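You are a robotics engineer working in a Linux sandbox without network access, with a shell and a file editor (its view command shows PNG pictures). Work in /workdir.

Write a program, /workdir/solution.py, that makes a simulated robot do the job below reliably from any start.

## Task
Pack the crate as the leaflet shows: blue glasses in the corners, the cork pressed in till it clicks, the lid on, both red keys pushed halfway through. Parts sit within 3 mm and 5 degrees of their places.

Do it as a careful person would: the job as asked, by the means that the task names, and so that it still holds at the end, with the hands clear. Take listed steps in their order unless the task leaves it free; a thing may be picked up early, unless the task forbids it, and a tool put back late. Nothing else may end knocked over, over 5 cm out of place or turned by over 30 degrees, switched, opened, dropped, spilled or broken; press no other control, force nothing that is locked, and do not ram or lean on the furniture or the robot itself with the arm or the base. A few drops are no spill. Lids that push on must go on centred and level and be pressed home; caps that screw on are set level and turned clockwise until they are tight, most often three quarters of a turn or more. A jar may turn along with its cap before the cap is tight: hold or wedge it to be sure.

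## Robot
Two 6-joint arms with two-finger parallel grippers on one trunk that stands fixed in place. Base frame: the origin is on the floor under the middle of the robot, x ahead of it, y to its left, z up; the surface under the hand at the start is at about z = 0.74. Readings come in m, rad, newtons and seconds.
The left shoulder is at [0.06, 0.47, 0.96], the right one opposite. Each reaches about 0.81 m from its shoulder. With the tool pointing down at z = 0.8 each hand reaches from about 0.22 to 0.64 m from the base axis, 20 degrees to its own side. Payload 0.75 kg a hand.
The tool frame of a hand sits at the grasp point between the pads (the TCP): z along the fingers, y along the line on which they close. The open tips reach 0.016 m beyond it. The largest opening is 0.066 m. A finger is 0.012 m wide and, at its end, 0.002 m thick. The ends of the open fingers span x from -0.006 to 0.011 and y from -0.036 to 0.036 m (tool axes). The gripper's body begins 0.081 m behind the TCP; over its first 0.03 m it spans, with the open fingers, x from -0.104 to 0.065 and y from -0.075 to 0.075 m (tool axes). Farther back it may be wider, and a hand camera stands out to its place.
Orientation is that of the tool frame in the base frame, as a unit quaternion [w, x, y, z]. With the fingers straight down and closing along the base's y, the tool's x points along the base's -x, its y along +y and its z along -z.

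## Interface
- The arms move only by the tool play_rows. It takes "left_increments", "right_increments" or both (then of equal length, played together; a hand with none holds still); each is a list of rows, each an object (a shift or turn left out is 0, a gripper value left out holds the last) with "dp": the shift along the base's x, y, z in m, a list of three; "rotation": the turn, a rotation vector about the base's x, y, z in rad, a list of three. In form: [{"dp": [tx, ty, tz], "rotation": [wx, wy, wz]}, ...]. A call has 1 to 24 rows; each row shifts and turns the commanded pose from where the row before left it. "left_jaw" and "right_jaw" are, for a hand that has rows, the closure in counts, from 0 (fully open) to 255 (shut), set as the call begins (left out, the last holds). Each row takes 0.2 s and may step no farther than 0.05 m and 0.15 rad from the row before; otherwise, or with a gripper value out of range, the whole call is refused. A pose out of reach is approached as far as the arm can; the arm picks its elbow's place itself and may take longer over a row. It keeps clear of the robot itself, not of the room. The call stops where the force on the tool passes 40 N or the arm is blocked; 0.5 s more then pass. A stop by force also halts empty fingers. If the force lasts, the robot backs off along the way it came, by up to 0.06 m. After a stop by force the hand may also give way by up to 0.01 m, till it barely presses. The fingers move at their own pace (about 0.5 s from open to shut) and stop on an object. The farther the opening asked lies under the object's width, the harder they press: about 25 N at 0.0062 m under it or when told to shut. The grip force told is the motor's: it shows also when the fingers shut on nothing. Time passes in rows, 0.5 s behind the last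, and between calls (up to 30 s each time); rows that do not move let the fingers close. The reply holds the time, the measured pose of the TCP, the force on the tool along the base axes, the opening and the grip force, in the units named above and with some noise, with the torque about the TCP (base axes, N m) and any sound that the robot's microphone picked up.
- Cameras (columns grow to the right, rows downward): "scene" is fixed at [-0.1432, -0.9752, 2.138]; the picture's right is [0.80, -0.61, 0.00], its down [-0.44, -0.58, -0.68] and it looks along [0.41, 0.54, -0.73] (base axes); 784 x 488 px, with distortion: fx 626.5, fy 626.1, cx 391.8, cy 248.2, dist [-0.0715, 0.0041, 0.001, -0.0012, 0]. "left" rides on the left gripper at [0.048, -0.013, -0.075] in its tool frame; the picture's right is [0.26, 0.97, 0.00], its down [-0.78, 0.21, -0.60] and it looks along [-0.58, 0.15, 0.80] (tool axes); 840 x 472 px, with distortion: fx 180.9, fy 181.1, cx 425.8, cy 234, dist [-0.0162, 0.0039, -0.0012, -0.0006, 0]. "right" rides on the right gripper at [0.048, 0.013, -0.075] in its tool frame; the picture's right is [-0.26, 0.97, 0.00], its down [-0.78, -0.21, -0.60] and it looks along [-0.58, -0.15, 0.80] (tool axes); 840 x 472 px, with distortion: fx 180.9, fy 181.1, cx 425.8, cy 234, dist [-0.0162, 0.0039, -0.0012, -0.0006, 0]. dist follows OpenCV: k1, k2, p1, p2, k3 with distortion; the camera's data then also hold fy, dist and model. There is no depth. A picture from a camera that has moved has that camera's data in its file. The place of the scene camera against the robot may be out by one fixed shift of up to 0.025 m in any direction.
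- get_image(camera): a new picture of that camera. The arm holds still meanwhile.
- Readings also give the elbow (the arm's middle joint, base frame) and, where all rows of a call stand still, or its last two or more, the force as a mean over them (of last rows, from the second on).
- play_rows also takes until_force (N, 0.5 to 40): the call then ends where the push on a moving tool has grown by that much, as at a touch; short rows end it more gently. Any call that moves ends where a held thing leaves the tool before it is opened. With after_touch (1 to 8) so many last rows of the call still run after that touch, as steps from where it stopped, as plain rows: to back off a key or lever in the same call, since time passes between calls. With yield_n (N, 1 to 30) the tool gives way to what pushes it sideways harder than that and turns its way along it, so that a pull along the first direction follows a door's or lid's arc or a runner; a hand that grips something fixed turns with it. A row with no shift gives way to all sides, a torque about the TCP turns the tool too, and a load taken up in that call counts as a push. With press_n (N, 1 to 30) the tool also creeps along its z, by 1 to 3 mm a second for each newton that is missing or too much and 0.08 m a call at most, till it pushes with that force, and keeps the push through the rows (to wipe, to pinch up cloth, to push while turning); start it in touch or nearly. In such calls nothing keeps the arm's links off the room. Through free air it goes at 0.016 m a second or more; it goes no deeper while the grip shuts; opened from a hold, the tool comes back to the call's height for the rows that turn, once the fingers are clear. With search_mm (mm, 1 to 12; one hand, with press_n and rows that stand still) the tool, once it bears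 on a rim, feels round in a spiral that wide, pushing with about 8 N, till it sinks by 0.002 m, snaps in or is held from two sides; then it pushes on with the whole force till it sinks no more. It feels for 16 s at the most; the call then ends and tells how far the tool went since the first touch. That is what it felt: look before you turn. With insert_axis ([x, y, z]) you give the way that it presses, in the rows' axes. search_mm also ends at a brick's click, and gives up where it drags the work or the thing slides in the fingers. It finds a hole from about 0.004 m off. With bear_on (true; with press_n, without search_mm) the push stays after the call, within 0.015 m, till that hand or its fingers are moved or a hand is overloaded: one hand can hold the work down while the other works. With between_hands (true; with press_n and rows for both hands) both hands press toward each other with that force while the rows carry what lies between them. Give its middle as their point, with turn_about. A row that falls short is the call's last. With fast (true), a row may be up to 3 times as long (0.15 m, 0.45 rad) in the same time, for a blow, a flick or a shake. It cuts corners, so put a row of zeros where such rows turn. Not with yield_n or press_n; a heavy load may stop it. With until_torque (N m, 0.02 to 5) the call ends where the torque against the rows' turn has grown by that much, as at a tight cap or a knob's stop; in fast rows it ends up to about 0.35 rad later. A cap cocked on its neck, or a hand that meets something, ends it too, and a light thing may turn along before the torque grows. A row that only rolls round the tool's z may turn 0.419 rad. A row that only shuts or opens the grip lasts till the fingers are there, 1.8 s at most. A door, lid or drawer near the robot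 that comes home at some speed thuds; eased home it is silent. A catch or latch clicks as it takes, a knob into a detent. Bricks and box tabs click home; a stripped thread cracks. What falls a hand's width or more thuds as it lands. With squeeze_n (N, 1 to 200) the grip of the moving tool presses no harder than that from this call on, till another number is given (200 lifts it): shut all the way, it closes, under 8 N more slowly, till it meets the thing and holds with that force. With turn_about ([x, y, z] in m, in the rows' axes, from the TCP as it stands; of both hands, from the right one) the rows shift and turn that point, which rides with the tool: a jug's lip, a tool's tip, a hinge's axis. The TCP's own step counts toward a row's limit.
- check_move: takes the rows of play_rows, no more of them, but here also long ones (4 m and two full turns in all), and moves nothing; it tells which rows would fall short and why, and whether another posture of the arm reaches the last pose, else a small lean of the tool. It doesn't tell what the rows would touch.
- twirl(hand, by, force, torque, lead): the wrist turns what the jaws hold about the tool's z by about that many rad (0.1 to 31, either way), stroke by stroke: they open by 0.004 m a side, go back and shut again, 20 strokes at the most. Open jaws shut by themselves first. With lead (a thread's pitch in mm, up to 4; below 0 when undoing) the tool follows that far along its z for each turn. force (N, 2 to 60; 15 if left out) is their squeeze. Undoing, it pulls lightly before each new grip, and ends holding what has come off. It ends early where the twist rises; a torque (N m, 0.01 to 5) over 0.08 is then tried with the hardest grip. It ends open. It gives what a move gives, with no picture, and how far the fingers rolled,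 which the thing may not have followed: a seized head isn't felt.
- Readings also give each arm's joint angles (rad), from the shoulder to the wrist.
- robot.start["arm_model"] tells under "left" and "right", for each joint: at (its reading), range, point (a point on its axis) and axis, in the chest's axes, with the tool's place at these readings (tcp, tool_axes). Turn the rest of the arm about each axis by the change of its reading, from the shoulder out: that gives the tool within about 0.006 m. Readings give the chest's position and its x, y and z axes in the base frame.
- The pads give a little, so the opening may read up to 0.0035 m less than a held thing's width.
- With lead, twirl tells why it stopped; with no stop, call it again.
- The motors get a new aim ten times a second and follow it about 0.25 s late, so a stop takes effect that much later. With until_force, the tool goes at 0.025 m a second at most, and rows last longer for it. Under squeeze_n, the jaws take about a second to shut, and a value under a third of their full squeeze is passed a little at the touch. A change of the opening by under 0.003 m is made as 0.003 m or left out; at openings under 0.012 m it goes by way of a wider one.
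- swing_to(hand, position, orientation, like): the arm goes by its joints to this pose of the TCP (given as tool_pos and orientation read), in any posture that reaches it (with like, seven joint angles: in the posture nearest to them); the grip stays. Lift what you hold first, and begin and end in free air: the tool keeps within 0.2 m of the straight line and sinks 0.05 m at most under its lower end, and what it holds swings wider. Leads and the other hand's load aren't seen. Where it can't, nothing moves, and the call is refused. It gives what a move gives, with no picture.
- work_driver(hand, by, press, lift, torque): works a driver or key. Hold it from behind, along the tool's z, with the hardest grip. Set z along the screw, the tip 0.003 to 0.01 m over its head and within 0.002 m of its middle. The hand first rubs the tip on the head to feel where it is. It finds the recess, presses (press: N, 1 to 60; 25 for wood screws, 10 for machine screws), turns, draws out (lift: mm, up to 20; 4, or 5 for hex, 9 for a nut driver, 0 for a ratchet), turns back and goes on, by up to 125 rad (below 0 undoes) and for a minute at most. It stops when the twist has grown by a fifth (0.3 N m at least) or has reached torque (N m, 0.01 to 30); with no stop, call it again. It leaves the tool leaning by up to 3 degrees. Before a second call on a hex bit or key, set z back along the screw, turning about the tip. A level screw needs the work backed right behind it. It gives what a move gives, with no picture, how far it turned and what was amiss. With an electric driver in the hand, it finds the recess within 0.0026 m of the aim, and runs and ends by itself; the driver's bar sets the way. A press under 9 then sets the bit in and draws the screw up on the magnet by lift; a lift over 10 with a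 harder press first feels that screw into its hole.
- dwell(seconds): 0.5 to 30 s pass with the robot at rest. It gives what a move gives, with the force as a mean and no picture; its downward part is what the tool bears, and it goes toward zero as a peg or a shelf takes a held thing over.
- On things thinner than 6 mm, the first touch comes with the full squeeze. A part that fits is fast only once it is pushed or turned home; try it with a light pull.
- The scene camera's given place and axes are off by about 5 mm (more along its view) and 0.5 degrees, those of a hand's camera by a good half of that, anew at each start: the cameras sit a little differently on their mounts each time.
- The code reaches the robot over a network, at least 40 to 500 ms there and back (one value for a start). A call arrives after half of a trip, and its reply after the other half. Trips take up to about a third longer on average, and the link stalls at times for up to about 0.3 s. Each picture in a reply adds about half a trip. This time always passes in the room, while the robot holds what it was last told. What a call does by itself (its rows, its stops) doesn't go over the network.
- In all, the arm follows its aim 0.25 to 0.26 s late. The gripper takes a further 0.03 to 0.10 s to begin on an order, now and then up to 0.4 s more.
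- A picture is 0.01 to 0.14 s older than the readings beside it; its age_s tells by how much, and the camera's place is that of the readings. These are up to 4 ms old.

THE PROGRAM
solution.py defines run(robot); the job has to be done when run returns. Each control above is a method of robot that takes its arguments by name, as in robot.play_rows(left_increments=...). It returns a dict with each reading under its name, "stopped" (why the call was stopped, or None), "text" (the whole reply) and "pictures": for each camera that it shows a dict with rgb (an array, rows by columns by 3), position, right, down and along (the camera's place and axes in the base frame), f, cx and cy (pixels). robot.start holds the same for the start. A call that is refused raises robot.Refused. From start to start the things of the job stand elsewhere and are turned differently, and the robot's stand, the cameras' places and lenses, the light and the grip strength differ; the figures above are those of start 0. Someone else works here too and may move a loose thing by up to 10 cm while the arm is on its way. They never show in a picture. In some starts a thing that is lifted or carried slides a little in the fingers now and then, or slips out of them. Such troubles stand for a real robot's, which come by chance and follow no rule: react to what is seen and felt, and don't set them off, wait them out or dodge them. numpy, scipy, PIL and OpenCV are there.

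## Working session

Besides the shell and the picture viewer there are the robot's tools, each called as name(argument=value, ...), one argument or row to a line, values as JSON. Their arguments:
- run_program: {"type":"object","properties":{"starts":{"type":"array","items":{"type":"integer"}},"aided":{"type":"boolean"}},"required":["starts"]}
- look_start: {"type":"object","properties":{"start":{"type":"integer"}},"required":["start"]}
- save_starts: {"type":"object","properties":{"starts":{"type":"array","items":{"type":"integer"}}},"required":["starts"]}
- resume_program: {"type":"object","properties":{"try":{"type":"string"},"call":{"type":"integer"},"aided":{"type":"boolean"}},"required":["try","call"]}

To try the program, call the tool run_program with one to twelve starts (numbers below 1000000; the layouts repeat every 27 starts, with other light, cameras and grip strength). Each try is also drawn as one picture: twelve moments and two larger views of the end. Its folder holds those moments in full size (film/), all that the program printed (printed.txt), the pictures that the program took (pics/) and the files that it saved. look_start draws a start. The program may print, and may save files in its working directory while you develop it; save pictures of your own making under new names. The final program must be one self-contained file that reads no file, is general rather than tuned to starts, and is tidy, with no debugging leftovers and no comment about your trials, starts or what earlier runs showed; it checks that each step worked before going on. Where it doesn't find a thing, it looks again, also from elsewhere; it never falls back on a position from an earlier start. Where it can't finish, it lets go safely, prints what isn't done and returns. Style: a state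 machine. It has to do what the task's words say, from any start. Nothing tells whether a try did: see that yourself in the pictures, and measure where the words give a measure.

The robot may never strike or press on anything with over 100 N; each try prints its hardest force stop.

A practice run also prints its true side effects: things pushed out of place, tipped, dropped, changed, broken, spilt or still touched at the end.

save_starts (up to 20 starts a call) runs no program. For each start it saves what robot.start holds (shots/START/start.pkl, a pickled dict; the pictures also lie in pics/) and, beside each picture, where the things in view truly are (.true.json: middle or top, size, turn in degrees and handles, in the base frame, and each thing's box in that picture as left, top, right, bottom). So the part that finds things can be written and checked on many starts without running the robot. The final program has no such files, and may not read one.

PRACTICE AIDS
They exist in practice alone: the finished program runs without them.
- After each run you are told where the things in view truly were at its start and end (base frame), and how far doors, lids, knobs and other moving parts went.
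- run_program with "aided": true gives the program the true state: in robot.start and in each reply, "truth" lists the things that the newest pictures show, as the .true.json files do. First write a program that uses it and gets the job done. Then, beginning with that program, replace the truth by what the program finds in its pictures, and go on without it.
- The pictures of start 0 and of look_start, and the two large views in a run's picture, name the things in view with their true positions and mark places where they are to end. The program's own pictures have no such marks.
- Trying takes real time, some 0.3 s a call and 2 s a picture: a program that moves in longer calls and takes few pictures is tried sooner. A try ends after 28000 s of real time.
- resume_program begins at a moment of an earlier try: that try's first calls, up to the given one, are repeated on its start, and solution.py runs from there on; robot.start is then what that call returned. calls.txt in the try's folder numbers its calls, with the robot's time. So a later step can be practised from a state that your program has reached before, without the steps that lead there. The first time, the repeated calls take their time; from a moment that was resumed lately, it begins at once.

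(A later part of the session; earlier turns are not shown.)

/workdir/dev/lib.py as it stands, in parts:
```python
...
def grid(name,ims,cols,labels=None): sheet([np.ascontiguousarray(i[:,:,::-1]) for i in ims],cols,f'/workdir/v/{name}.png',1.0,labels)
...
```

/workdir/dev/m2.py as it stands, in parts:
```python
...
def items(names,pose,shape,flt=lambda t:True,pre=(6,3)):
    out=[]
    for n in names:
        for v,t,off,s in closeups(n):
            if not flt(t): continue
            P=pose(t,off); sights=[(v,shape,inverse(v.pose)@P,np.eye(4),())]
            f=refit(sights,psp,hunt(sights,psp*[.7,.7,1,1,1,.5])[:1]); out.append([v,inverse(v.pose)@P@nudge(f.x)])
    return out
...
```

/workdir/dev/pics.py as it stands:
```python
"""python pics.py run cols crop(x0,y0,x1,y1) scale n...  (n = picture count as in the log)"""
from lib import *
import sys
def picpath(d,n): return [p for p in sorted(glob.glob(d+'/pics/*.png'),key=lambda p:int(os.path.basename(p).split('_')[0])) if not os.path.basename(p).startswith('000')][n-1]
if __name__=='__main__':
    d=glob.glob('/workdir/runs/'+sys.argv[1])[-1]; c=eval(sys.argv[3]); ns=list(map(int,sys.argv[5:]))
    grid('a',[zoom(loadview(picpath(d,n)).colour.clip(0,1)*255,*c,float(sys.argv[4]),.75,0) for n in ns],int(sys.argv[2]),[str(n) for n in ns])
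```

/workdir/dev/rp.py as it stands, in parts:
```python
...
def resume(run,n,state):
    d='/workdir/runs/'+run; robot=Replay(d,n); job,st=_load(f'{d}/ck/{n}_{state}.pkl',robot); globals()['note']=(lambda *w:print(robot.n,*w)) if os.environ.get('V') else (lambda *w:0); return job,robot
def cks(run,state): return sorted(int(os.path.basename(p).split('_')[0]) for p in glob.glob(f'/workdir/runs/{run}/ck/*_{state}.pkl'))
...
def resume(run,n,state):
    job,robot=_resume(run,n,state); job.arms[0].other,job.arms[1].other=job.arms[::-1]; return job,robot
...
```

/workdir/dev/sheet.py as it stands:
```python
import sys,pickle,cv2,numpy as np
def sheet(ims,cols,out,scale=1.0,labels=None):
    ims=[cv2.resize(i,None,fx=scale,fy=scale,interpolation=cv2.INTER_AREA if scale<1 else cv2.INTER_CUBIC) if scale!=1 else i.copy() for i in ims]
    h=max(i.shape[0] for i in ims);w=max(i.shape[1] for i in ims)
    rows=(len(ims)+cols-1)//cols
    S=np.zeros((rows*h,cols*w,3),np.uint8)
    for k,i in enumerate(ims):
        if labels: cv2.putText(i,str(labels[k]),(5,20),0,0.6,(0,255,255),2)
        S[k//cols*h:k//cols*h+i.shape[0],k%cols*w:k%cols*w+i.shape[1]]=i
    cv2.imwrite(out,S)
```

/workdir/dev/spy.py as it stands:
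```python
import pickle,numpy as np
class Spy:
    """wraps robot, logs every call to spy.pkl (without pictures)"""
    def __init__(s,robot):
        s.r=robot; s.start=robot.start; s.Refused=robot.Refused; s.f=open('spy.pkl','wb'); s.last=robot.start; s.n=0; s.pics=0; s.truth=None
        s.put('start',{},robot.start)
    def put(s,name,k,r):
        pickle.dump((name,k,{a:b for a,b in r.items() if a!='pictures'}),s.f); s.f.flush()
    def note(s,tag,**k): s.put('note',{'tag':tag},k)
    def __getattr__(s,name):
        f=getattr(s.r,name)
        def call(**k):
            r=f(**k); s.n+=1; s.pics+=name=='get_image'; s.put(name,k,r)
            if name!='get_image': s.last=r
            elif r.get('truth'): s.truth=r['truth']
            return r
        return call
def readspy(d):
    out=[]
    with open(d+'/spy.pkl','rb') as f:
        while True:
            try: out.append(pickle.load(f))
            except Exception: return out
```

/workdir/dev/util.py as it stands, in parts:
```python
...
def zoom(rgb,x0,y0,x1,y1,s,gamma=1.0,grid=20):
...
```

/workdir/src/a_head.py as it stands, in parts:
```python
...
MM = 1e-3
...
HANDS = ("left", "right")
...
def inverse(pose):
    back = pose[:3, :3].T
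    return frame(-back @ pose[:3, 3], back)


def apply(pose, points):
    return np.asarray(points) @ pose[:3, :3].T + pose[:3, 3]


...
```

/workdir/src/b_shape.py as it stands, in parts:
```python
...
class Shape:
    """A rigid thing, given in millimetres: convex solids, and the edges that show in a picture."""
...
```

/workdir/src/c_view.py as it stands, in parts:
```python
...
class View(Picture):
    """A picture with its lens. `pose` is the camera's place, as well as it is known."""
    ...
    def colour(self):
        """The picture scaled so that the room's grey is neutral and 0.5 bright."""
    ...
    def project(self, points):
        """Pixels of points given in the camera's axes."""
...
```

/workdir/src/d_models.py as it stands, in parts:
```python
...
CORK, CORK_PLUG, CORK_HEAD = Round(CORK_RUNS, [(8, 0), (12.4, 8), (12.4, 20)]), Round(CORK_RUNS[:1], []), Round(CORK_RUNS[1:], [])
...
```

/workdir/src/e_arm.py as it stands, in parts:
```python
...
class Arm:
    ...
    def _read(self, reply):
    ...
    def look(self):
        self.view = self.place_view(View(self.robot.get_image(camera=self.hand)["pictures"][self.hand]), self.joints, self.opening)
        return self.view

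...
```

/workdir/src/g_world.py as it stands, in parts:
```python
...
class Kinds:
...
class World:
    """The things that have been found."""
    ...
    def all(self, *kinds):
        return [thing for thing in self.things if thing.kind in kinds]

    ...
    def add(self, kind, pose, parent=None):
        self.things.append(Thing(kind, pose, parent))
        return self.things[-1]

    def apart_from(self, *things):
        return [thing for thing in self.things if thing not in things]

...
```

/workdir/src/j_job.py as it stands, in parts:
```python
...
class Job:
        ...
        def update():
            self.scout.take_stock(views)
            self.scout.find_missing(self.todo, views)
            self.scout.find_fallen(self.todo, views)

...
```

```bash
cd /workdir; cat build.py; cat dev/x3.py; cat dev/inject.py; cat dev/rp.py; cat dev/l3.py; cat dev/c10.py; cat dev/c11.py; cat dev/lib.py
```

```text
"""python build.py [dev tail ...]: concatenates src/*.py (+ dev tails) into solution.py"""
import glob,sys
parts=[open(f).read().strip('\n') for f in sorted(glob.glob('/workdir/src/*.py'))+sys.argv[1:]]
open('/workdir/solution.py','w').write('\n\n\n'.join(parts)+'\n')
compile(open('/workdir/solution.py').read(),'solution.py','exec')
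import sys,time,pickle,traceback,os,re; sys.path.insert(0,'/workdir/dev')
from spy import Spy
np.set_printoptions(precision=1,suppress=True,linewidth=200,formatter={'float':lambda x:'%.1f'%x})
def _save(job,state,path):
    names={id(v):k for k,v in globals().items() if isinstance(v,(Shape,type))}; names.update({id(v):'Kinds.'+k for k,v in vars(Kinds).items() if isinstance(v,Kind)})
    class P(pickle.Pickler):
        def persistent_id(s,o):
            if o is job.robot: return 'robot'
            if isinstance(o,np.ndarray) and o.size>200000: return 'none'
            if getattr(o,'__name__','')=='note' and callable(o): return 'none'
            if isinstance(o,(Shape,type,Kind)) and id(o) in names: return names[id(o)]
    with open(path,'wb') as f: P(f).dump((job,state))
def _load(path,robot):
    class U(pickle.Unpickler):
        def persistent_load(s,k): return robot if k=='robot' else None if k=='none' else eval(k)
    return U(open(path,'rb')).load()
def run(robot):
    robot=Spy(robot); log=open('log.txt','w'); state=None
    def note(*w):
        print('%4d %3d %4.0f'%(robot.n,robot.pics,robot.last['time']),*w,file=log,flush=True)
        if w[0]=='trouble:' and not isinstance(w[1],Trouble): print(traceback.format_exc(),file=log,flush=True)
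    if robot.start.get('time',robot.start['pictures'] and 1)>0.5:
        start=re.search(r'start(\d+)',os.getcwd()).group(1)
        path=[l.strip() for l in open('/workdir/dev/resume.txt') if f'start{start}/' in l][-1]
        job,state=_load(path,robot); robot.n=int(os.path.basename(path).split('_')[0]); robot.last={'time':0}
    else:
        job=Job(robot)
        exec(open('/workdir/dev/mode.py').read(),globals()); globals().get('setup',lambda j:0)(job)
    globals()['note']=note; os.makedirs('ck',exist_ok=True)
    def wrap_state(name):
        f=getattr(Job,name)
        def g(self):
            _save(self,name,'ck/%d_%s.pkl'%(robot.n,name)); r=f(self)
            if name in('check','put_down') and robot.truth:
                thing=self.plan.thing; T=robot.truth; c=[t for t in T if 'plywood crate' in t['name']]
                t=min((t for t in T if t['name']!='plywood crate'),key=lambda t:size(t['centre']-thing.middle))
                if c and name=='check':
                    C=nearest_alike(Kinds.crate,flat(*c[0]['centre'][:2],yaw=(c[0]['yaw']+90)*DEG),self.crate.pose)
                    note('  TRUE',t['name'],apply(inverse(C),t['centre'])/MM,'yaw',wrap(t['yaw']-c[0]['yaw'],180),'tilt',t['tilt'],'crate',difference(self.crate.pose,C)[[0,1,5]]/(MM,MM,DEG))
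                else: note('  TRUE',t['name'],np.array(t['centre'])/MM,t['yaw'],t['tilt'])
            return r
        g.__name__=name; setattr(Job,name,g)
    for name in('choose','carry','enter','check','put_down','recover','search','inspect','finish'): wrap_state(name)
    follow=Arm.follow
    def f2(self,path,free=True):
        follow(self,path,free)
        if self.short>.009: note('  short',self.hand,round(self.short/MM),free,self.pose[:3,3]/MM)
    Arm.follow=f2
    try: job.run(state and getattr(job,state))
    except Exception: note(traceback.format_exc())
    import resource; note('END cpu',time.process_time(),'MB',resource.getrusage(0).ru_maxrss//1000)
# exec'd inside run(): SPEC = {start: (kinds kept in todo or None, [(kind name, nth lift, phase, share)])}
_start=int(re.search(r'start(\d+)',os.getcwd()).group(1))
if _start in SPEC:
    _keep,_drops=SPEC[_start]
    if _keep is not None:
        job.todo=[job.todo[i] for i in _keep]+[p for i,p in enumerate(job.todo) if i not in _keep]
        _rest=len(job.todo)-len(_keep); _choose=Job.choose
        def choose(self):
            return self.finish if len(self.todo)<=_rest else _choose(self)
        Job.choose=choose
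    def _install(job=job,drops=list(_drops)):
        lifts={}; st={'n':None}; grip0=Job.grip; follow0=Arm.follow
        def grip(self):
            k=self.plan.thing.kind.name; st['n']=0; st['kind']=k; st['counted']=False
            return grip0(self)
        grip.__name__='grip'; Job.grip=grip
        def follow(self,path,free=True):
            load=job.world.load(self)
            if load is not None and st['n'] is not None:
                if not st['counted']: lifts[st['kind']]=lifts.get(st['kind'],0)+1; st['counted']=True
                st['n']+=1
                for d in drops:
                    if d[0] in st['kind'] and d[1]==lifts[st['kind']] and d[2]==st['n']:
                        drops.remove(d); cut=max(1,int(len(path)*d[3]))
                        follow0(self,path[:cut],free); note('INJECT drop',st['kind'],self.pose[:3,3]/MM)
                        self._send([self.aim]*4,**{self.hand+'_jaw':0}); self._send([self.aim]*4,**{self.hand+'_jaw':255})
                        raise Trouble('injected slip')
            follow0(self,path,free)
        Arm.follow=follow
    _install()
"""replay: job,robot=resume('013_start5',283,'check')"""
from lib import *
import lib; lib.note=lambda *w:print(*w) if os.environ.get('V') else 0
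from pics import picpath
_src=open('/workdir/dev/x3.py').read(); exec(_src[_src.index('def _save'):_src.index('def run(')],globals())
class Replay:
    class Refused(Exception): pass
    def __init__(s,d,n):
        s.d=d; s.L=readspy(d); s.first=int(open(d+'/log.txt').read(4)) if 0 else 0; s.n=n; s.truth=None
        s.off=len(open(d+'/calls.txt').read().strip().split('\n'))-(len(s.L)-1)
        s.start={**s.L[0][2],'pictures':{h:s.pic(f'{d}/pics/000_{h}') for h in HANDS if os.path.exists(f'{d}/pics/000_{h}.png')}}
    def pic(s,p):
        d=json.load(open(p+'.json')); d['rgb']=cv2.imread(p+'.png')[:,:,::-1].copy(); return d
    def __getattr__(s,name):
        if name.startswith('_'): raise AttributeError(name)
        def call(**k):
            s.n+=1; i=s.n-s.off
            if i>=len(s.L): raise StopIteration('end of record')
            nm,kk,r=s.L[i]
            if nm!=name: raise StopIteration(f'diverged at {s.n}: {name} vs {nm}')
            if name=='get_image':
                s.pics=sum(x[0]=='get_image' for x in s.L[:i+1]); r={**r,'pictures':{k['camera']:s.pic(picpath(s.d,s.pics)[:-4])}}; s.truth=r.get('truth')
            return r
        return call
def resume(run,n,state):
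    d='/workdir/runs/'+run; robot=Replay(d,n); job,st=_load(f'{d}/ck/{n}_{state}.pkl',robot); globals()['note']=(lambda *w:print(robot.n,*w)) if os.environ.get('V') else (lambda *w:0); return job,robot
def cks(run,state): return sorted(int(os.path.basename(p).split('_')[0]) for p in glob.glob(f'/workdir/runs/{run}/ck/*_{state}.pkl'))
_resume=resume; _look=Arm.look
def _legacy(self):
    if not hasattr(self,'told_mount'): return _look(self)
    view = View(self.robot.get_image(camera=self.hand)["pictures"][self.hand])
    crept = difference(view.pose @ inverse(self.told_mount), self._forward(self.joints))
    self.joints = self.joints + np.linalg.pinv(self._jacobian(self.joints), 0.01) @ crept
    self.view = self.place_view(view, self.joints, self.opening)
    return view
Arm.look=_legacy
def resume(run,n,state):
    job,robot=_resume(run,n,state); job.arms[0].other,job.arms[1].other=job.arms[::-1]; return job,robot
Scout.effort=0
from rp import *
import rp,sys
np.set_printoptions(precision=1,suppress=True,linewidth=200)
def views_after(run,n,state='search'):
    job,robot=resume(run,n,state); views=[]
    for a in job.arms: a.gentle=False
    L=robot.L; i=n-robot.off+1
    nxt=min([int(os.path.basename(p).split('_')[0]) for p in glob.glob(f'/workdir/runs/{run}/ck/*.pkl') if int(os.path.basename(p).split('_')[0])>n]+[10**6])
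    while robot.n<nxt and i<len(L):
        nm,k,r=L[i]; i+=1
        if nm=='get_image': views.append(job.pilot.look(job.arms[HANDS.index(k['camera'])]))
        else:
            robot.n+=1
            for a in job.arms:
                if a.hand+'_tool_pos' in r: a._read(r)
    return job,robot,views
if __name__=='__main__':
  for run,n in (('017_start51',400),('017_start51',517),('017_start51',539),('017_start51',579),('017_start46',190)):
    job,robot,views=views_after(run,n); w=job.world
    w.things=[t for t in w.things if not isinstance(t.parent,Arm)]
    print(run,n,len(views),[ (t['name'],t['centre'],t['yaw'],t['tilt']) for t in robot.truth if t['tilt'] not in(0,180)])
    t0=time.time()
    job.scout.take_stock(views); job.scout.find_missing(job.todo,views); print('missing',{k.name:c for k,c in w.missing(job.todo).items()},time.time()-t0)
    job.scout.find_fallen(job.todo,views); print('missing',{k.name:c for k,c in w.missing(job.todo).items()},time.time()-t0)
    try:
        job.choose(); p=job.plan; print('PLAN',p.cost,p.arm.hand,p.thing.kind.name,p.thing.middle,p.goal[:3,3],tilt_of(p.goal)/DEG,bool(p.place),time.time()-t0)
    except Trouble as e: print('TROUBLE',e)
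from lib import *
import lib
lib.note=lambda *w:0
data=pickle.load(open('/tmp/corks.pkl','rb')); ims=[];labs=[]
for run,n,views,pose,others in data:
    w=World(); w.things=[]
    for s,p in others:
        k=copy(Kinds.stand); k.shape=s; w.add(k,p)
    c=w.add(Kinds.cork,pose); sc=Scout.__new__(Scout); sc.world=w; out=[]; t0=time.time()
    for k,d in ((1,1),(2,.6)):
        log=[]; lib.note=lambda *a:log.append(a)
        ok=sc.track(c,views[:k],d); out.append('%s %s t%3.0f'%(ok,[float(x) for x in log[0][2:log[0].index('tint')]],tilt_of(c.pose)/DEG))
    print(run[-2:],n,*out,'%.1fs'%(time.time()-t0))
    v=views[1]; ims.append(overlay(v,[(CORK,inverse(v.pose)@c.pose)],maxw=220,pad=14)); labs.append(f'{run[-2:]}_{n}')
grid('a',ims,7,labs)
"""collects every cork track call from recorded runs by replay -> /workdir/dev/corks2.pkl"""
from rp import *
import sys,re
out=[]
for d in sorted(glob.glob('/workdir/runs/0[12][79012]_start*')):
    run=os.path.basename(d)
    if run<'019' or not os.path.exists(d+'/log.txt'): continue
    L=open(d+'/log.txt').read().split('\n'); sp=None
    for k,l in enumerate(L):
        if ' track cork' in l:
            n,p=map(int,l.split()[:2]); out.append((run,n,p,l[15:]))
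for o in out:
    if len(o[3].split('tint')[0].split())>4: print(o[0],o[1],o[2],o[3][:110])
print(len(out))
import glob
for _f in sorted(glob.glob('/workdir/src/*.py')): exec(compile(open(_f).read(),_f,'exec'),globals())
import pickle,json,os,time
from util import zoom,save,lastrun
from sheet import sheet
def loadview(path):
    path=path[:-4] if path.endswith('.png') else path
    d=json.load(open(path+'.json')); d['rgb']=cv2.imread(path+'.png')[:,:,::-1].copy(); return View(d)
def overlay(view,parts,s=3,crop=None,gamma=.7,pad=20,maxw=None):
    pts=[]
    for shape,seen,*o in parts:
        t=Trace(view,shape,seen,o[0] if o else (),spacing=3)
        if t.count: pts.append(view.project(apply(seen,t.points)))
    P=np.concatenate(pts) if pts else np.array([[420.,230]])
    if crop is None:
        a=np.maximum(P.min(0)-pad,0).astype(int); b=np.minimum(P.max(0)+pad,view.limits+1).astype(int); crop=(*a,*b)
    if maxw: s=min(maxw/(crop[2]-crop[0]),maxw*.75/(crop[3]-crop[1]))
    im=zoom((view.colour.clip(0,1)*255),*crop,s,gamma,0)
    for k,p in enumerate(pts):
        for q in p: cv2.circle(im,tuple(np.round(((q-crop[:2]+.5)*s-.5)*16).astype(int)),14,[(255,0,255),(0,255,255),(0,255,0),(255,255,0),(255,255,255)][k%5],-1,cv2.LINE_AA,4)
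    return im
def grid(name,ims,cols,labels=None): sheet([np.ascontiguousarray(i[:,:,::-1]) for i in ims],cols,f'/workdir/v/{name}.png',1.0,labels)
def fitdims(build,D,items,free=None,reaches=(4,3,2,2),mk=lambda a:Shape(*a),psp=None):
    """items: list of [view,seen]; refines seen and dims jointly"""
    D=dict(D); free=free or list(D); psp=np.r_[[.005]*3,[3*DEG]*3] if psp is None else psp
    for reach in reaches:
        S=mk(build(**D)); Sd=[mk(build(**{**D,k:D[k]+.05})) for k in free]
        H=np.eye(len(free))/3.**2; g=np.zeros(len(free)); sup=[]
        for it in items:
            v,seen=it[:2]; oth=it[2] if len(it)>2 else ()
            f=Fit(lambda x:[(v,S,seen@nudge(x),oth)],psp).refine((reach,)); seen=it[1]=seen@nudge(f.x); sup.append(f.support)
            t=Trace(v,S,seen,oth,spacing=3)
            if t.count<5: continue
            t.search(seen,reach); gap,w=t.pull(np.zeros(t.count),max(.7,reach/2.5)); eye=inverse(seen)[:3,3]
            Jp=np.array([t.offsets(seen@nudge(e*1e-5))/1e-5 for e in np.eye(6)]).T
            Jd=[]
            for s in Sd:
                E=s.outline(eye); P=E[t.index,0]+t.share[:,None]*(E[t.index,1]-E[t.index,0])
                Jd.append(((v.project(apply(seen,P))-t.origin)*t.normal).sum(1)/.05)
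            J=np.c_[Jp,np.array(Jd).T]; A=J.T@(J*w[:,None]); b=J.T@(w*gap); A[:6,:6]+=np.diag(1/psp**2)
            K=A[6:,:6]@np.linalg.inv(A[:6,:6]); H+=A[6:,6:]-K@A[:6,6:]; g+=b[6:]-K@b[:6]
        d=np.linalg.solve(H,g)
        for k,e in zip(free,d): D[k]=round(float(D[k]+e),2)
        print(reach,round(np.mean(sup),3),{k:D[k] for k in free})
    print('sd',dict(zip(free,np.sqrt(np.diag(np.linalg.inv(H))).round(2).tolist())))
    return D
from spy import readspy
np.set_printoptions(precision=2,suppress=True,linewidth=170)
class FakeRobot:
    def __init__(s,start,d='/workdir/runs/008_start6'): s.start={**start,'pictures':{h:{**json.load(open(f'{d}/pics/000_{h}.json')),'rgb':np.full((472,840,3),99,np.uint8)} for h in HANDS}}
def loadrun(d):
    """-> arms, shots [(tag,note,hand,joints,opening,png)], truth"""
    L=readspy(d); arms={h:Arm(FakeRobot(L[0][2]),h) for h in HANDS}; shots=[]; tag=None; note={}; n=0; truth={}
    pics=[p for p in sorted(glob.glob(d+'/pics/*.png'),key=lambda p:int(os.path.basename(p).split('_')[0])) if not os.path.basename(p).startswith('000')]
    for name,k,r in L:
        for t in r.get('truth',[]): truth.setdefault((t['name'],tuple(t['centre'])),t)
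        if name=='note':
            if k['tag']!='acc': tag,note=k['tag'],r
        elif name=='get_image':
            a=arms[k['camera']]; shots.append((tag,note,a.hand,a.joints,a.opening,pics[n])); n+=1
        elif name!='start':
            for a in arms.values():
                if a.hand+'_tool_pos' in r: a._read(r)
    return arms,shots,list(truth.values())
def shotview(arms,s): return arms[s[2]].place_view(loadview(s[5]),s[3],s[4])
```

```bash
cd /workdir; grep -h "found divider" runs/0{1[5-9],2[0-2]}_*/log.txt -H | sed 's/runs\///; s/\/log.txt//' | cut -c1-150; echo; grep -h "found cork" runs/0{19,2[0-2]}_*/log.txt -H | sed 's/runs\///; s/\/log.txt//' | cut -c1-120 | awk '{print}' | head -70
```

```text
018_start62:  87  28  184 found divider with its slots up 0.82 1.0 [331.4 -48.7 813.5] 118
018_start62: 104  33  230 found divider with its slots up 0.72 1.0 [535.4 226.7 774.8] 50
018_start62: 221  75  502 found divider with its slots up 0.79 1.0 [516.6 221.2 767.1] 0
022_start173: 112  31  264 found divider with its slots up 0.6 1.0 [538.6 300.0 767.3] 3
022_start173: 132  35  302 found divider with its slots up 0.63 1.0 [540.0 313.1 758.2] 5
022_start173: 186  50  420 found divider with its slots up 0.76 1.0 [495.5 228.5 751.7] 92
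022_start175: 158  43  323 found divider with its slots up 0.62 1.0 [307.5 -0.4 771.8] 1
022_start176:  88  28  192 found divider with its slots up 0.65 1.0 [523.7 306.7 768.4] 1
022_start176: 108  32  227 found divider with its slots up 0.63 1.0 [516.6 313.9 759.6] 4

019_start54:  85  32  192 found cork 0.75 0.99 [314.0 408.2 749.2] 2
019_start55:  38  17   79 found cork 0.74 0.98 [520.8 441.0 749.6] 3
019_start56:  38  17   82 found cork 0.67 0.95 [302.0 362.2 750.1] 4
019_start64:  39  17   87 found cork 0.68 0.99 [387.5 246.4 749.2] 2
019_start66: 413 130 1003 found cork 0.71 0.99 [459.8 407.8 758.8] 3
019_start67:  39  17   86 found cork 0.69 0.98 [429.8 300.4 749.0] 3
019_start71:  39  17   87 found cork 0.71 0.95 [285.8 405.4 749.5] 4
019_start71: 293  80  552 found cork 0.69 0.8 [447.9 123.1 749.6] 178
019_start78:  39  17   90 found cork 0.71 0.99 [405.7 272.1 749.1] 1
019_start84:  39  17   90 found cork 0.72 0.95 [315.1 348.7 750.2] 3
019_start87:  40  17   92 found cork 0.66 0.91 [440.0 373.5 749.1] 1
019_start88:  57  23  150 found cork 0.68 0.92 [418.1 278.4 747.5] 1
019_start88: 407 118  850 found cork 0.59 0.97 [314.6 4.8 813.1] 1
019_start88: 576 163 1199 found cork 0.64 0.95 [317.9 3.9 816.0] 51
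020_start112:  39  17   85 found cork 0.71 0.98 [324.9 452.3 749.5] 2
020_start113:  55  25  119 found cork 0.77 0.87 [363.9 350.8 748.4] 3
020_start116:  38  17   89 found cork 0.74 1.0 [482.0 325.3 756.5] 1
020_start117:  38  17   80 found cork 0.77 0.94 [428.4 468.8 750.1] 3
020_start119:  38  17   82 found cork 0.77 0.81 [462.4 454.9 749.8] 3
020_start122:  39  17   97 found cork 0.74 0.97 [359.2 332.5 749.9] 2
020_start123:  38  17   88 found cork 0.71 0.98 [524.0 449.8 748.1] 3
020_start124:  38  17   91 found cork 0.73 0.97 [481.4 372.7 757.7] 2
020_start126:  55  25  114 found cork 0.74 1.0 [438.4 326.6 756.9] 2
020_start127:  39  17   85 found cork 0.69 0.93 [320.2 338.7 749.4] 4
020_start128:  38  17   81 found cork 0.73 0.95 [354.2 309.6 749.8] 2
021_start129:  38  17   95 found cork 0.75 0.96 [315.8 352.7 749.7] 4
021_start130:  38  17   83 found cork 0.74 0.94 [311.1 320.0 749.2] 4
021_start131:  39  17   86 found cork 0.72 1.0 [461.4 384.6 757.0] 3
021_start133:  38  17   93 found cork 0.69 0.89 [487.1 375.1 757.9] 2
021_start134:  39  17   81 found cork 0.81 0.98 [414.8 379.0 748.4] 1
021_start142: 110  35  236 found cork 0.71 0.98 [418.2 279.1 751.0] 92
021_start156:  38  17   83 found cork 0.69 0.97 [316.1 352.9 749.6] 5
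021_start157:  38  17   88 found cork 0.76 0.97 [312.5 320.1 749.4] 4
021_start158:  39  17   89 found cork 0.8 0.99 [462.4 384.1 757.1] 2
021_start160:  39  17   85 found cork 0.77 0.99 [486.8 376.3 756.7] 2
021_start161:  39  17   91 found cork 0.76 0.97 [415.7 378.0 749.5] 1
022_start161:  39  17   92 found cork 0.74 0.97 [415.8 378.0 749.7] 1
022_start170:  38  17   95 found cork 0.74 1.0 [481.2 325.6 756.7] 2
022_start170: 184  50  430 found cork 0.76 1.0 [408.9 136.9 748.8] 3
022_start171:  38  17   90 found cork 0.79 0.93 [427.9 469.3 749.6] 2
022_start171: 165  48  378 found cork 0.55 0.81 [536.5 -491.0 747.3] 6
022_start171: 275  80  650 found cork 0.59 0.8 [323.8 -101.6 752.5] 7
022_start172:  39  17   88 found cork 0.68 0.99 [388.4 245.0 749.7] 1
022_start172: 109  36  255 found cork 0.62 1.0 [349.5 257.0 749.8] 51
022_start173:  38  17   92 found cork 0.74 0.85 [461.5 454.7 750.6] 5
022_start174:  39  17   86 found cork 0.72 1.0 [457.5 408.0 757.6] 1
022_start175:  39  17   84 found cork 0.7 0.99 [428.9 299.3 749.5] 2
022_start176:  39  17   84 found cork 0.76 0.95 [359.4 332.8 749.1] 3
022_start177:  38  17   81 found cork 0.77 0.94 [523.6 449.7 748.7] 5
022_start178:  39  17   90 found cork 0.66 0.99 [480.4 373.7 756.2] 5
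022_start179:  38  17   83 found cork 0.71 0.96 [286.8 405.5 749.8] 4
```

```bash
cd /workdir; for s in 170 171; do echo == $s; grep -v "not done\|sight\|compare\|crate \(left\|right\)" runs/022_start$s/log.txt | awk '/INJECT/{f=1} f' | grep -v "track \(blue\|orange\|key\|lid\|rack\|crate\)" | cut -c1-210 | head -40; done; echo; grep -n "cork" runs/019_start88/log.txt | cut -c1-200 | head -30
```

```text
== 170
 174  48  412 INJECT drop cork [436.1 145.1 900.5]
 176  48  416 trouble: injected slip
 184  50  430 found cork 0.76 1.0 [408.9 136.9 748.8] 3
 184  50  430 take cork left 1.3 [408.9 136.9 748.8] lean 3 stretch 0.485 to [312.8 3.5 797.1]
 187  51  437   track cork 0.81 0.52 tint 1.0 40 [0.5 -0.2 -0.4] [-0.2 -0.3 0.0]
 189  52  440   track cork 0.69 0.48 0.71 0.72 0.73 0.76 tint 1.0 78 [4.9 4.5 5.1] [29.4 7.7 -133.3]
 189  52  440 take cork left 2.2 [410.5 138.0 752.5] lean 13 stretch 0.445 to [312.8 3.5 797.1]
 194  53  454   track cork 0.58 0.5 0.68 0.69 0.79 0.8 tint 1.0 54 [-11.9 2.4 -5.1] [24.2 17.6 70.9]
 194  53  454 take key left 2.9 [396.7 207.8 747.6] lean 5 stretch 0.425 to [330.0 200.0 748.0]
 206  55  508   shut [0.3 1.1 0.8 -0.2 -0.1 -0.1] opening 53.0 [-0.5 1.3 0.6]
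 215  55  529   down [0.1 -0.0 -1.0 -0.1 0.2 0.0] 53.0 [0.4 0.3 1.1]
 218  56  534   TRUE red lid key [326.0 203.0 748.0] 30.0 0
 218  56  534 take key left 2.6 [329.7 199.8 747.6] lean 5 stretch 0.403 to [330.0 200.0 748.0]
 229  58  582   shut [-0.3 0.4 0.5 0.2 -0.1 -0.1] opening 53.0 [0.5 0.1 3.9]
 237  58  598   down [0.4 -0.6 -1.1 -0.1 0.2 -0.4] 53.0 [-0.6 1.2 0.8]
 240  59  602   TRUE red lid key [326.0 204.0 748.0] 31.0 0
 240  59  602 take key left 3.2 [330.1 199.1 746.9] lean 2 stretch 0.39 to [270.0 200.0 748.0]
 250  61  649   shut [-0.8 0.1 -0.0 -0.2 -0.2 -0.3] opening 53.0 [0.9 0.0 3.5]
 260  61  669   down [0.5 -0.5 -0.3 -0.5 0.3 -0.2] 53.0 [1.2 -2.3 4.1]
 263  62  673   TRUE red lid key [262.0 203.0 748.0] 91.0 0
 263  62  673 trouble: the cork is out of reach
 283  70  747   track cork 0.74 0.57 tint 1.0 108 [0.0 1.5 5.1] [0.8 -0.4 -0.8]
 283  70  747 take cork left 7.5 [407.3 139.6 750.1] lean 5 stretch 0.465 to [391.7 203.0 742.7]
 287  71  764   track cork 0.77 0.59 tint 1.0 54 [1.1 -0.8 -3.6] [-0.3 -0.2 0.1]
 287  71  764 take cork left 10.9 [408.3 138.8 746.5] lean 0 stretch 0.485 to [390.0 200.0 740.0]
 290  72  770   track cork 0.8 0.54 tint 1.0 54 [0.3 -0.3 -2.0] [-0.2 -0.4 -0.2]
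 290  72  770 trouble: the cork is out of reach
 309  80  841   track cork 0.75 0.54 tint 0.99 126 [-1.5 0.3 5.4] [-0.8 0.7 1.5]
 309  80  841 take cork left 8.0 [407.2 139.0 750.0] lean 5 stretch 0.466 to [391.7 203.0 742.7]
 314  81  860   track cork 0.79 0.53 tint 1.0 54 [1.2 -0.1 -4.0] [0.7 -0.2 -0.7]
 314  81  860 take cork left 10.2 [408.3 138.8 746.0] lean 0 stretch 0.485 to [390.0 200.0 740.0]
 317  82  865   track cork 0.79 0.52 tint 1.0 54 [0.2 0.0 -1.2] [0.4 -0.8 -0.9]
 317  82  865 trouble: the cork is out of reach
 336  90  936   track cork 0.7 0.54 0.57 0.57 0.7 0.72 tint 1.0 113 [-1.1 0.2 5.2] [1.7 1.2 -0.3]
 336  90  936 take cork left 8.7 [407.3 138.7 749.7] lean 5 stretch 0.466 to [391.7 203.0 742.7]
 340  91  954   track cork 0.79 0.52 tint 1.0 54 [1.1 -0.5 -4.0] [-1.7 -1.0 0.6]
 342  91  961 END cpu 325.69559938 MB 313
== 171
 133  36  292 INJECT drop cork [333.0 14.4 897.8]
 135  36  297 trouble: injected slip
 165  48  378 found cork 0.55 0.81 [536.5 -491.0 747.3] 6
 165  48  378 take cork right 1.2 [536.5 -491.0 747.3] lean 16 stretch 0.474 to [315.8 1.3 796.5]
 168  49  392   track cork 0.49 0.41 0.48 0.63 0.5 0.56 tint 0.61 58 [-1.0 5.4 14.6] [100.8 60.6 -75.2]
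 168  49  392 take cork right 8.7 [530.8 -492.9 749.6] lean 45 stretch 0.429 to [332.4 -262.4 742.7]
 172  50  402   track cork 0.51 0.47 0.48 0.49 0.58 0.55 tint 0.5 33 [-3.8 -4.9 -14.4] [-7.9 74.1 -79.0]
 172  50  402 take cork right 2.9 [526.5 -486.8 745.5] lean 18 stretch 0.415 to [315.8 1.3 796.5]
 175  51  410   track cork 0.5 0.57 0.76 0.78 0.79 0.81 tint 0.65 61 [-11.7 -0.3 16.0] [-49.3 -30.3 -58.6]
 175  51  410 take cork right 7.5 [520.3 -479.8 753.2] lean 30 stretch 0.474 to [330.9 -203.3 742.7]
 180  52  428   track cork 0.42 0.27 0.4 0.52 0.43 0.59 tint 0.62 59 [5.6 -7.3 23.8] [-22.0 -0.0 -0.7]
 182  53  431   track cork 0.47 0.46 0.35 0.41 0.4 0.53 tint 0.52 120 [1.1 3.5 6.3] [-1.8 -0.5 -0.1]
 187  53  445   shut [-0.0 -0.1 0.4 0.2 0.6 -0.2] opening 2.5 [-2.1 0.4 0.0]
 188  53  448 trouble: the fingers missed the cork
 196  55  464   track cork 0.5 0.49 0.6 0.54 0.46 0.49 tint 0.59 122 [-18.6 3.8 -6.9] [9.4 -4.4 -8.4]
 215  63  504   track cork 0.44 0.46 0.47 0.52 0.51 0.58 tint 0.5 197 [-6.7 -1.7 -12.2] [27.5 -9.9 -4.5]
 215  63  504 take cork right 6.2 [504.2 -482.1 766.8] lean 20 stretch 0.47 to [331.7 -203.0 742.7]
 219  64  524   track cork 0.57 0.43 0.36 0.55 0.61 0.59 tint 0.68 58 [5.5 -6.4 1.9] [-19.8 3.3 13.4]
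 221  65  528   track cork 0.48 0.36 0.48 0.47 0.48 0.45 tint 0.41 108 [2.3 0.6 0.2] [2.2 0.3 3.5]
 221  65  528 trouble: the cork is not where it was
 230  67  545   track cork 0.57 0.48 0.57 0.6 0.55 0.59 tint 0.73 110 [-3.4 5.2 -1.5] [17.7 -2.2 -11.5]
 248  75  586   track cork 0.54 0.51 0.54 0.54 0.56 0.5 tint 0.53 221 [-2.4 -0.7 2.3] [-4.8 0.9 1.6]
 248  75  586 take cork right 6.8 [503.4 -483.7 768.2] lean 25 stretch 0.471 to [332.4 -262.4 742.7]
 252  76  606   track cork 0.56 0.45 0.55 0.53 0.64 0.68 tint 0.46 52 [-17.2 1.0 5.2] [-12.6 15.4 -74.4]
 252  76  606 take cork right 8.8 [493.8 -492.0 770.2] lean 35 stretch 0.565 to [332.4 -202.4 742.7]
 256  77  617   track cork 0.71 0.62 0.59 0.62 0.71 0.66 tint 0.61 59 [1.1 3.8 -0.6] [0.6 -7.1 1.4]
 258  78  621   track cork 0.66 0.53 0.63 0.63 0.6 0.62 tint 0.64 108 [1.1 0.2 -0.2] [0.3 -3.9 0.1]
 265  78  633   shut [-1.5 0.5 5.5 0.1 0.7 0.0] opening 2.4 [0.7 0.5 0.7]
 266  78  635 trouble: the fingers missed the cork
 275  80  650 found cork 0.59 0.8 [323.8 -101.6 752.5] 7
 293  88  690   track cork 0.55 0.55 0.56 0.61 0.54 0.0 tint 0.66 82 [6.0 2.9 -1.4] [-46.6 35.8 120.0]
 293  88  690 trouble: the cork is out of reach
 313  96  763 trouble: the cork is out of reach
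 334 104  837 trouble: the cork is out of reach
 354 112  911 trouble: the cork is out of reach
 355 112  946 END cpu 318.913016996 MB 316

35:  57  23  150 found cork 0.68 0.92 [418.1 278.4 747.5] 1
124: 297  84  576 take cork left 1.3 [418.1 278.4 747.5] lean 1 stretch 0.409 to [315.6 1.7 796.7]
125: 305  85  596   track cork 0.65 0.58 tint 0.9 40 [-4.2 -0.8 0.6] [-0.5 0.0 -0.0]
126: 307  86  599   track cork 0.56 0.49 tint 0.93 83 [0.7 -0.2 0.3] [0.0 -0.4 0.0]
136: 334  90  649 trouble: the fingers have slid down the cork
151: 367 102  734 trouble: no cork is in sight
165: 387 110  793 trouble: no cork is in sight
179: 407 118  850 found cork 0.59 0.97 [314.6 4.8 813.1] 1
180: 407 118  850 take cork left 0.9 [314.6 4.8 813.1] lean 1 stretch 0.535 to [313.9 2.5 796.7]
181: 411 119  867   track cork 0.72 tint 0.86 41 [-1.5 -3.6 -2.8] [1.7 0.2 0.0]
182: 413 120  869   track cork 0.65 tint 0.85 83 [-0.2 0.2 -1.2] [1.0 0.4 0.0]
184: 421 120  881 trouble: the fingers missed the cork
188: 436 124  911   track cork 0.47 tint 0.86 158 [1.5 1.2 -3.3] [5.6 -0.5 -0.0]
202: 455 132  951   track cork 0.44 tint 0.84 139 [0.5 0.0 -3.3] [-0.3 -1.8 -0.0]
203: 455 132  951 take cork right 0.9 [314.6 0.9 802.4] lean 7 stretch 0.515 to [313.9 2.2 796.6]
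204: 458 133  964   track cork 0.6 tint 0.77 42 [-1.3 1.1 1.2] [1.1 2.2 0.0]
205: 460 134  966   track cork 0.56 tint 0.8 85 [-0.4 -0.1 0.6] [-0.6 0.5 0.0]
211: 471 136  985 trouble: the cork does not show in the fingers
217: 495 143 1038   track cork 0.52 0.49 tint 0.97 43 [-3.6 -8.2 0.8] [-1.7 0.7 -0.0]
219: 495 143 1038 take cork right 1.2 [326.5 -207.9 750.8] lean 2 stretch 0.383 to [314.1 2.5 796.5]
220: 500 144 1045   track cork 0.62 0.4 tint 1.0 40 [1.3 1.6 0.5] [1.6 0.4 -0.0]
221: 502 145 1048   track cork 0.5 0.42 tint 0.98 82 [-0.0 0.0 0.4] [-0.5 0.6 0.0]
237: 542 151 1115 trouble: the fingers have slid down the cork
253: 576 163 1199 found cork 0.64 0.95 [317.9 3.9 816.0] 51
254: 576 163 1199 take cork right 1.5 [317.9 3.9 816.0] lean 31 stretch 0.556 to [314.1 2.1 796.4]
255: 580 164 1232   track cork 0.72 0.55 tint 0.97 55 [-0.5 -4.1 -3.7] [-4.6 -0.9 -4.4]
256: 580 164 1232 take cork right 2.4 [317.7 0.8 811.8] lean 38 stretch 0.541 to [314.1 2.1 796.4]
257: 583 165 1238   track cork 0.74 0.47 tint 0.97 52 [0.4 0.6 0.3] [2.3 -1.2 3.5]
258: 583 165 1238 take cork right 3.3 [317.7 0.8 812.1] lean 54 stretch 0.572 to [314.1 2.1 796.4]
259: 587 166 1248   track cork 0.75 0.47 tint 0.99 38 [1.0 3.1 1.9] [4.4 2.3 3.5]
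```

```bash
cd /workdir/dev; cat > c12.py <<'EOF'
"""collects the close views of the cork from recorded runs -> /tmp/corks3.pkl"""
from rp import *
import sys,re
out=[]
for d in sorted(glob.glob('/workdir/runs/0[12]?_start*')):
    run=os.path.basename(d)
    if run<'018' or not os.path.exists(d+'/log.txt'): continue
    L=open(d+'/log.txt').read().split('\n'); seen=0
    for k,l in enumerate(L):
        if ' take cork' in l:
            n=int(l.split()[0]); seen+=1
            if seen>4 or n not in cks(run,'choose'): continue
            try:
                job,robot=resume(run,n,'choose')
            except Exception as e: print(run,n,'ERR',e); continue
            for a in job.arms: a.gentle=False
            corks=job.world.all(Kinds.cork)
            if not corks or corks[0].parent in job.arms: continue
            c=corks[0]; views=[]; i=n-robot.off+1; Ls=robot.L
            nxt=[int(x.split()[0]) for x in L[k+1:k+3] if 'track cork' in x]
            if not nxt: continue
            try:
              while robot.n<nxt[-1]:
                nm,kk,r=Ls[i]; i+=1
                if nm=='get_image': views.append(job.pilot.look(job.arms[HANDS.index(kk['camera'])]))
                else:
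                    robot.n+=1
                    for a in job.arms:
                        if a.hand+'_tool_pos' in r: a._read(r)
            except Exception as e: print(run,n,'ERR2',e); continue
            vs=[]
            for v in views:
                v=copy(v); v.arm=None; v.screens=[([x for x in s.corners],p) for s,p in v.screens]; vs.append(v.__dict__)
            out.append((run,n,vs,c.pose,[(next(k for k,v in vars(Kinds).items() if v is t.kind),t.pose) for t in job.world.apart_from(c)]))
            print(run,n,len(views),end='; ')
pickle.dump(out,open('/tmp/corks3.pkl','wb')); print(len(out))
EOF
time python c12.py
```

```text
018_start61 96 1; 018_start63 133 2; 018_start63 158 2; 019_start54 299 2; 019_start55 258 2; 019_start56 263 2; 019_start64 315 2; 019_start66 413 2; 019_start67 362 2; 019_start71 265 2; 019_start78 353 2; 019_start84 284 2; 019_start87 353 2; 019_start88 297 2; 019_start88 407 2; 019_start88 455 2; 019_start88 495 2; 020_start112 288 2; 020_start113 274 2; 020_start116 306 2; 020_start117 262 2; 020_start119 329 2; 020_start122 264 2; 020_start123 265 2; 020_start124 266 2; 020_start126 303 2; 020_start127 288 2; 020_start128 266 2; 021_start129 257 2; 021_start130 259 2; 021_start131 271 2; 021_start133 271 2; 021_start134 261 2; 021_start142 313 2; 021_start142 341 2; 021_start156 262 2; 021_start157 260 2; 021_start158 267 2; 021_start160 269 2; 021_start161 270 2; 022_start170 139 2; 022_start170 149 1; 022_start170 154 2; 022_start170 160 2; 022_start171 114 2; 022_start171 165 1; 022_start171 168 1; 022_start171 172 1; 022_start172 181 2; 49
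real	0m13.473s
user	0m12.850s
sys	0m0.601s
```

```bash
cd /workdir/dev; sed -n '/^ 139/,/INJECT/p' ../runs/022_start170/log.txt | cut -c1-200 | grep -v compare; sed -i 's/if seen>4 or n not/if seen>9 or n not/' c12.py; python c12.py | tr ';' '\n' | grep "022_\|^ [0-9]*$" | tr '\n' ';'
cat > c13.py <<'EOF'
from lib import *
import lib,sys
lib.note=lambda *w:0
def load():
    D=[]
    for run,n,vs,pose,others in pickle.load(open('/tmp/corks3.pkl','rb')):
        views=[]
        for d in vs:
            v=View.__new__(View); v.__dict__.update(d); v.screens=[(Shape([c/MM for c in s]),p) for s,p in d['screens']]; views.append(v)
        w=World(); w.things=[]
        for k,p in others: w.add(getattr(Kinds,k),p)
        D.append((run,n,views,pose,w))
    return D
def crop(v,p,r=26,s=4):
    c=v.project(apply(inverse(v.pose),p)).round().astype(int).clip(r,v.limits-r)
    return zoom((v.colour.clip(0,1)*255),c[0]-r,c[1]-r,c[0]+r,c[1]+r,s,.6,0)
if __name__=='__main__':
    D=load(); ims=[];labs=[]
    for run,n,views,pose,w in D:
        ims.append(crop(views[-1],apply(pose,CORK.middle),30,2.4)); labs.append(f'{run[1:3]}_{run[9:]}_{n}')
    grid('a',ims,10,labs)
EOF
python c13.py
```

```text
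 139  41  324   check0 flask True [0.0 -1.0 0.1 -0.4 0.7 0.0]
 139  41  324   check flask True [0.1 -0.9 0.0 -0.1 0.0 0.0]
 139  41  324   TRUE green flask [1.0 -0.0 37.0] yaw 69.0 tilt 0 crate [2.7 -2.6 -0.5]
 139  41  324 take cork left 1.3 [481.2 325.6 756.7] lean 2 stretch 0.452 to [312.7 3.4 796.7]
 147  42  345   track cork 0.71 0.48 0.56 0.58 0.59 0.65 tint 1.0 40 [-1.3 -1.2 0.8] [0.6 -0.8 -0.0]
 149  43  350   track cork 0.69 0.35 0.74 0.71 0.74 0.74 tint 1.0 82 [6.8 4.3 7.1] [34.6 0.3 -99.4]
 149  43  350 take cork left 1.5 [482.3 325.7 763.0] lean 22 stretch 0.409 to [312.7 3.4 796.7]
 154  44  364   track cork 0.57 0.42 0.7 0.68 0.71 0.7 tint 1.0 40 [-6.2 -8.6 1.4] [5.0 17.5 -129.5]
 154  44  364 take cork left 1.3 [480.9 323.3 765.4] lean 18 stretch 0.443 to [312.7 3.4 796.7]
 158  45  376   track cork 0.72 0.43 0.64 0.58 0.57 0.75 tint 1.0 40 [3.3 -1.4 1.5] [-14.1 -12.0 10.3]
 160  46  380   track cork 0.55 0.43 0.61 0.6 0.61 0.73 tint 1.0 90 [-2.2 7.2 -9.1] [-6.0 40.0 153.9]
 160  46  380 take cork left 1.3 [481.6 325.5 758.3] lean 4 stretch 0.453 to [312.7 3.4 796.7]
 164  47  392   track cork 0.75 0.39 tint 1.0 40 [-0.8 -0.3 1.2] [0.2 1.2 0.0]
 166  48  395   track cork 0.76 0.49 tint 1.0 82 [0.3 0.3 0.3] [-0.2 -0.1 0.0]
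 171  48  405   shut [0.0 1.3 -1.3 -0.7 0.4 0.0] opening 24.4 [-1.6 -0.5 -0.4]
 174  48  412 INJECT drop cork [436.1 145.1 900.5]
 022_start170 139 2; 022_start170 149 1; 022_start170 154 2; 022_start170 160 2; 022_start170 184 2; 022_start170 189 1; 022_start170 283 1; 022_start170 287 1; 022_start170 309 1; 022_start171 114 2; 022_start171 165 1; 022_start171 168 1; 022_start171 172 1; 022_start171 175 2; 022_start171 215 2; 022_start171 248 1; 022_start171 252 2; 022_start172 181 2; 61;
```

View /workdir/v/a.png

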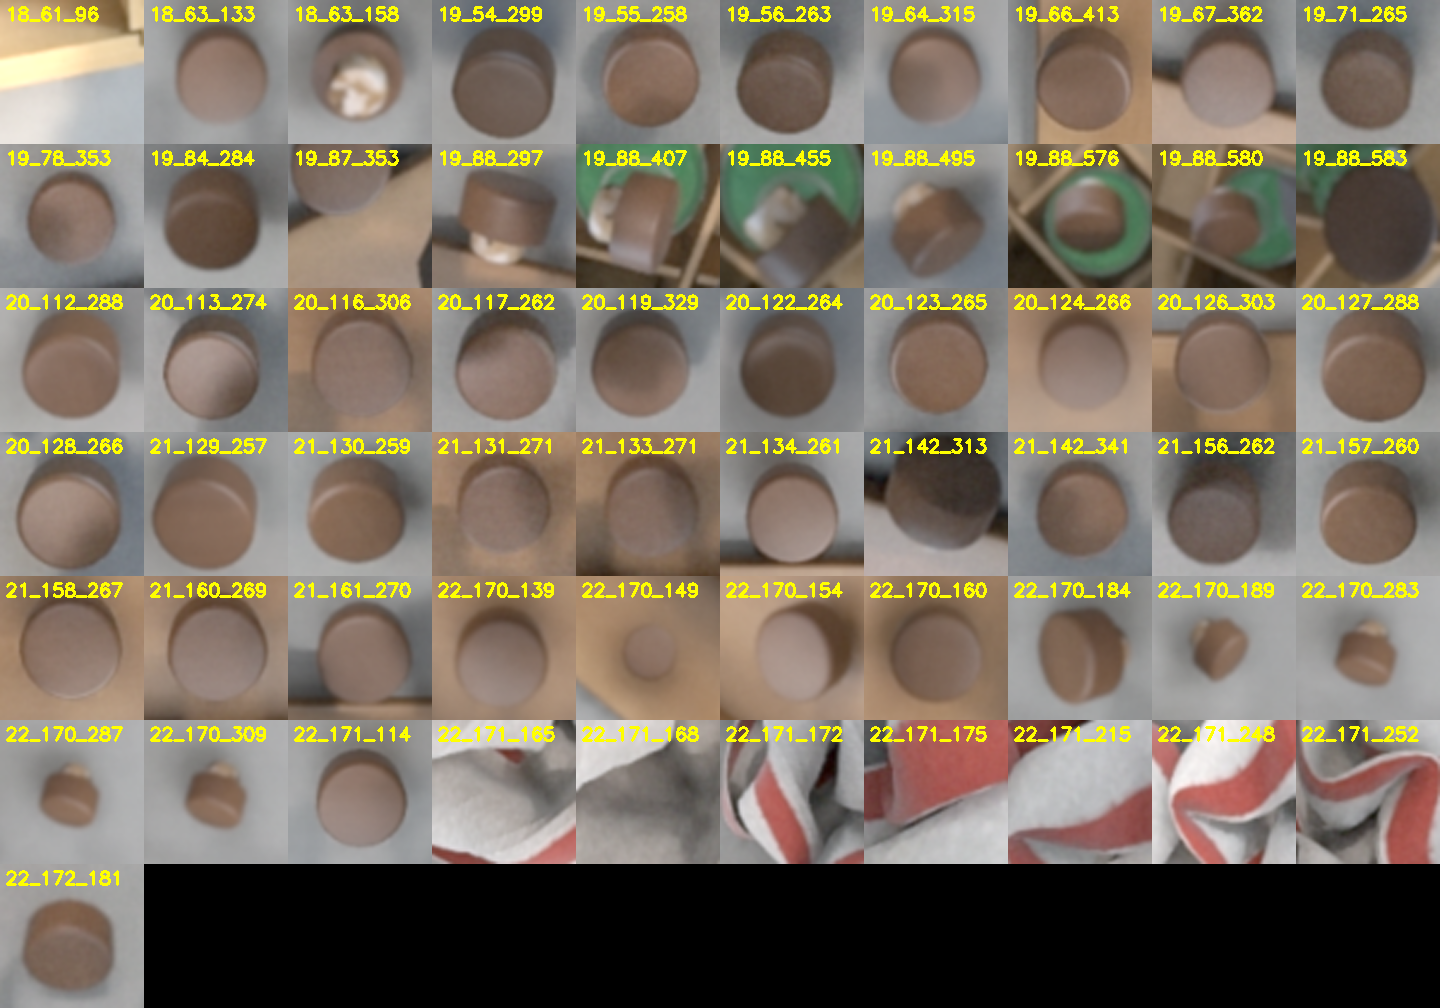

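```bash
cd /workdir/dev; cat pics.py | head -30; python pics.py 022_start171 2 0,0,840,472 0.85 37 39 79 80
```

```text
"""python pics.py run cols crop(x0,y0,x1,y1) scale n...  (n = picture count as in the log)"""
from lib import *
import sys
def picpath(d,n): return [p for p in sorted(glob.glob(d+'/pics/*.png'),key=lambda p:int(os.path.basename(p).split('_')[0])) if not os.path.basename(p).startswith('000')][n-1]
if __name__=='__main__':
    d=glob.glob('/workdir/runs/'+sys.argv[1])[-1]; c=eval(sys.argv[3]); ns=list(map(int,sys.argv[5:]))
    grid('a',[zoom(loadview(picpath(d,n)).colour.clip(0,1)*255,*c,float(sys.argv[4]),.75,0) for n in ns],int(sys.argv[2]),[str(n) for n in ns])
```

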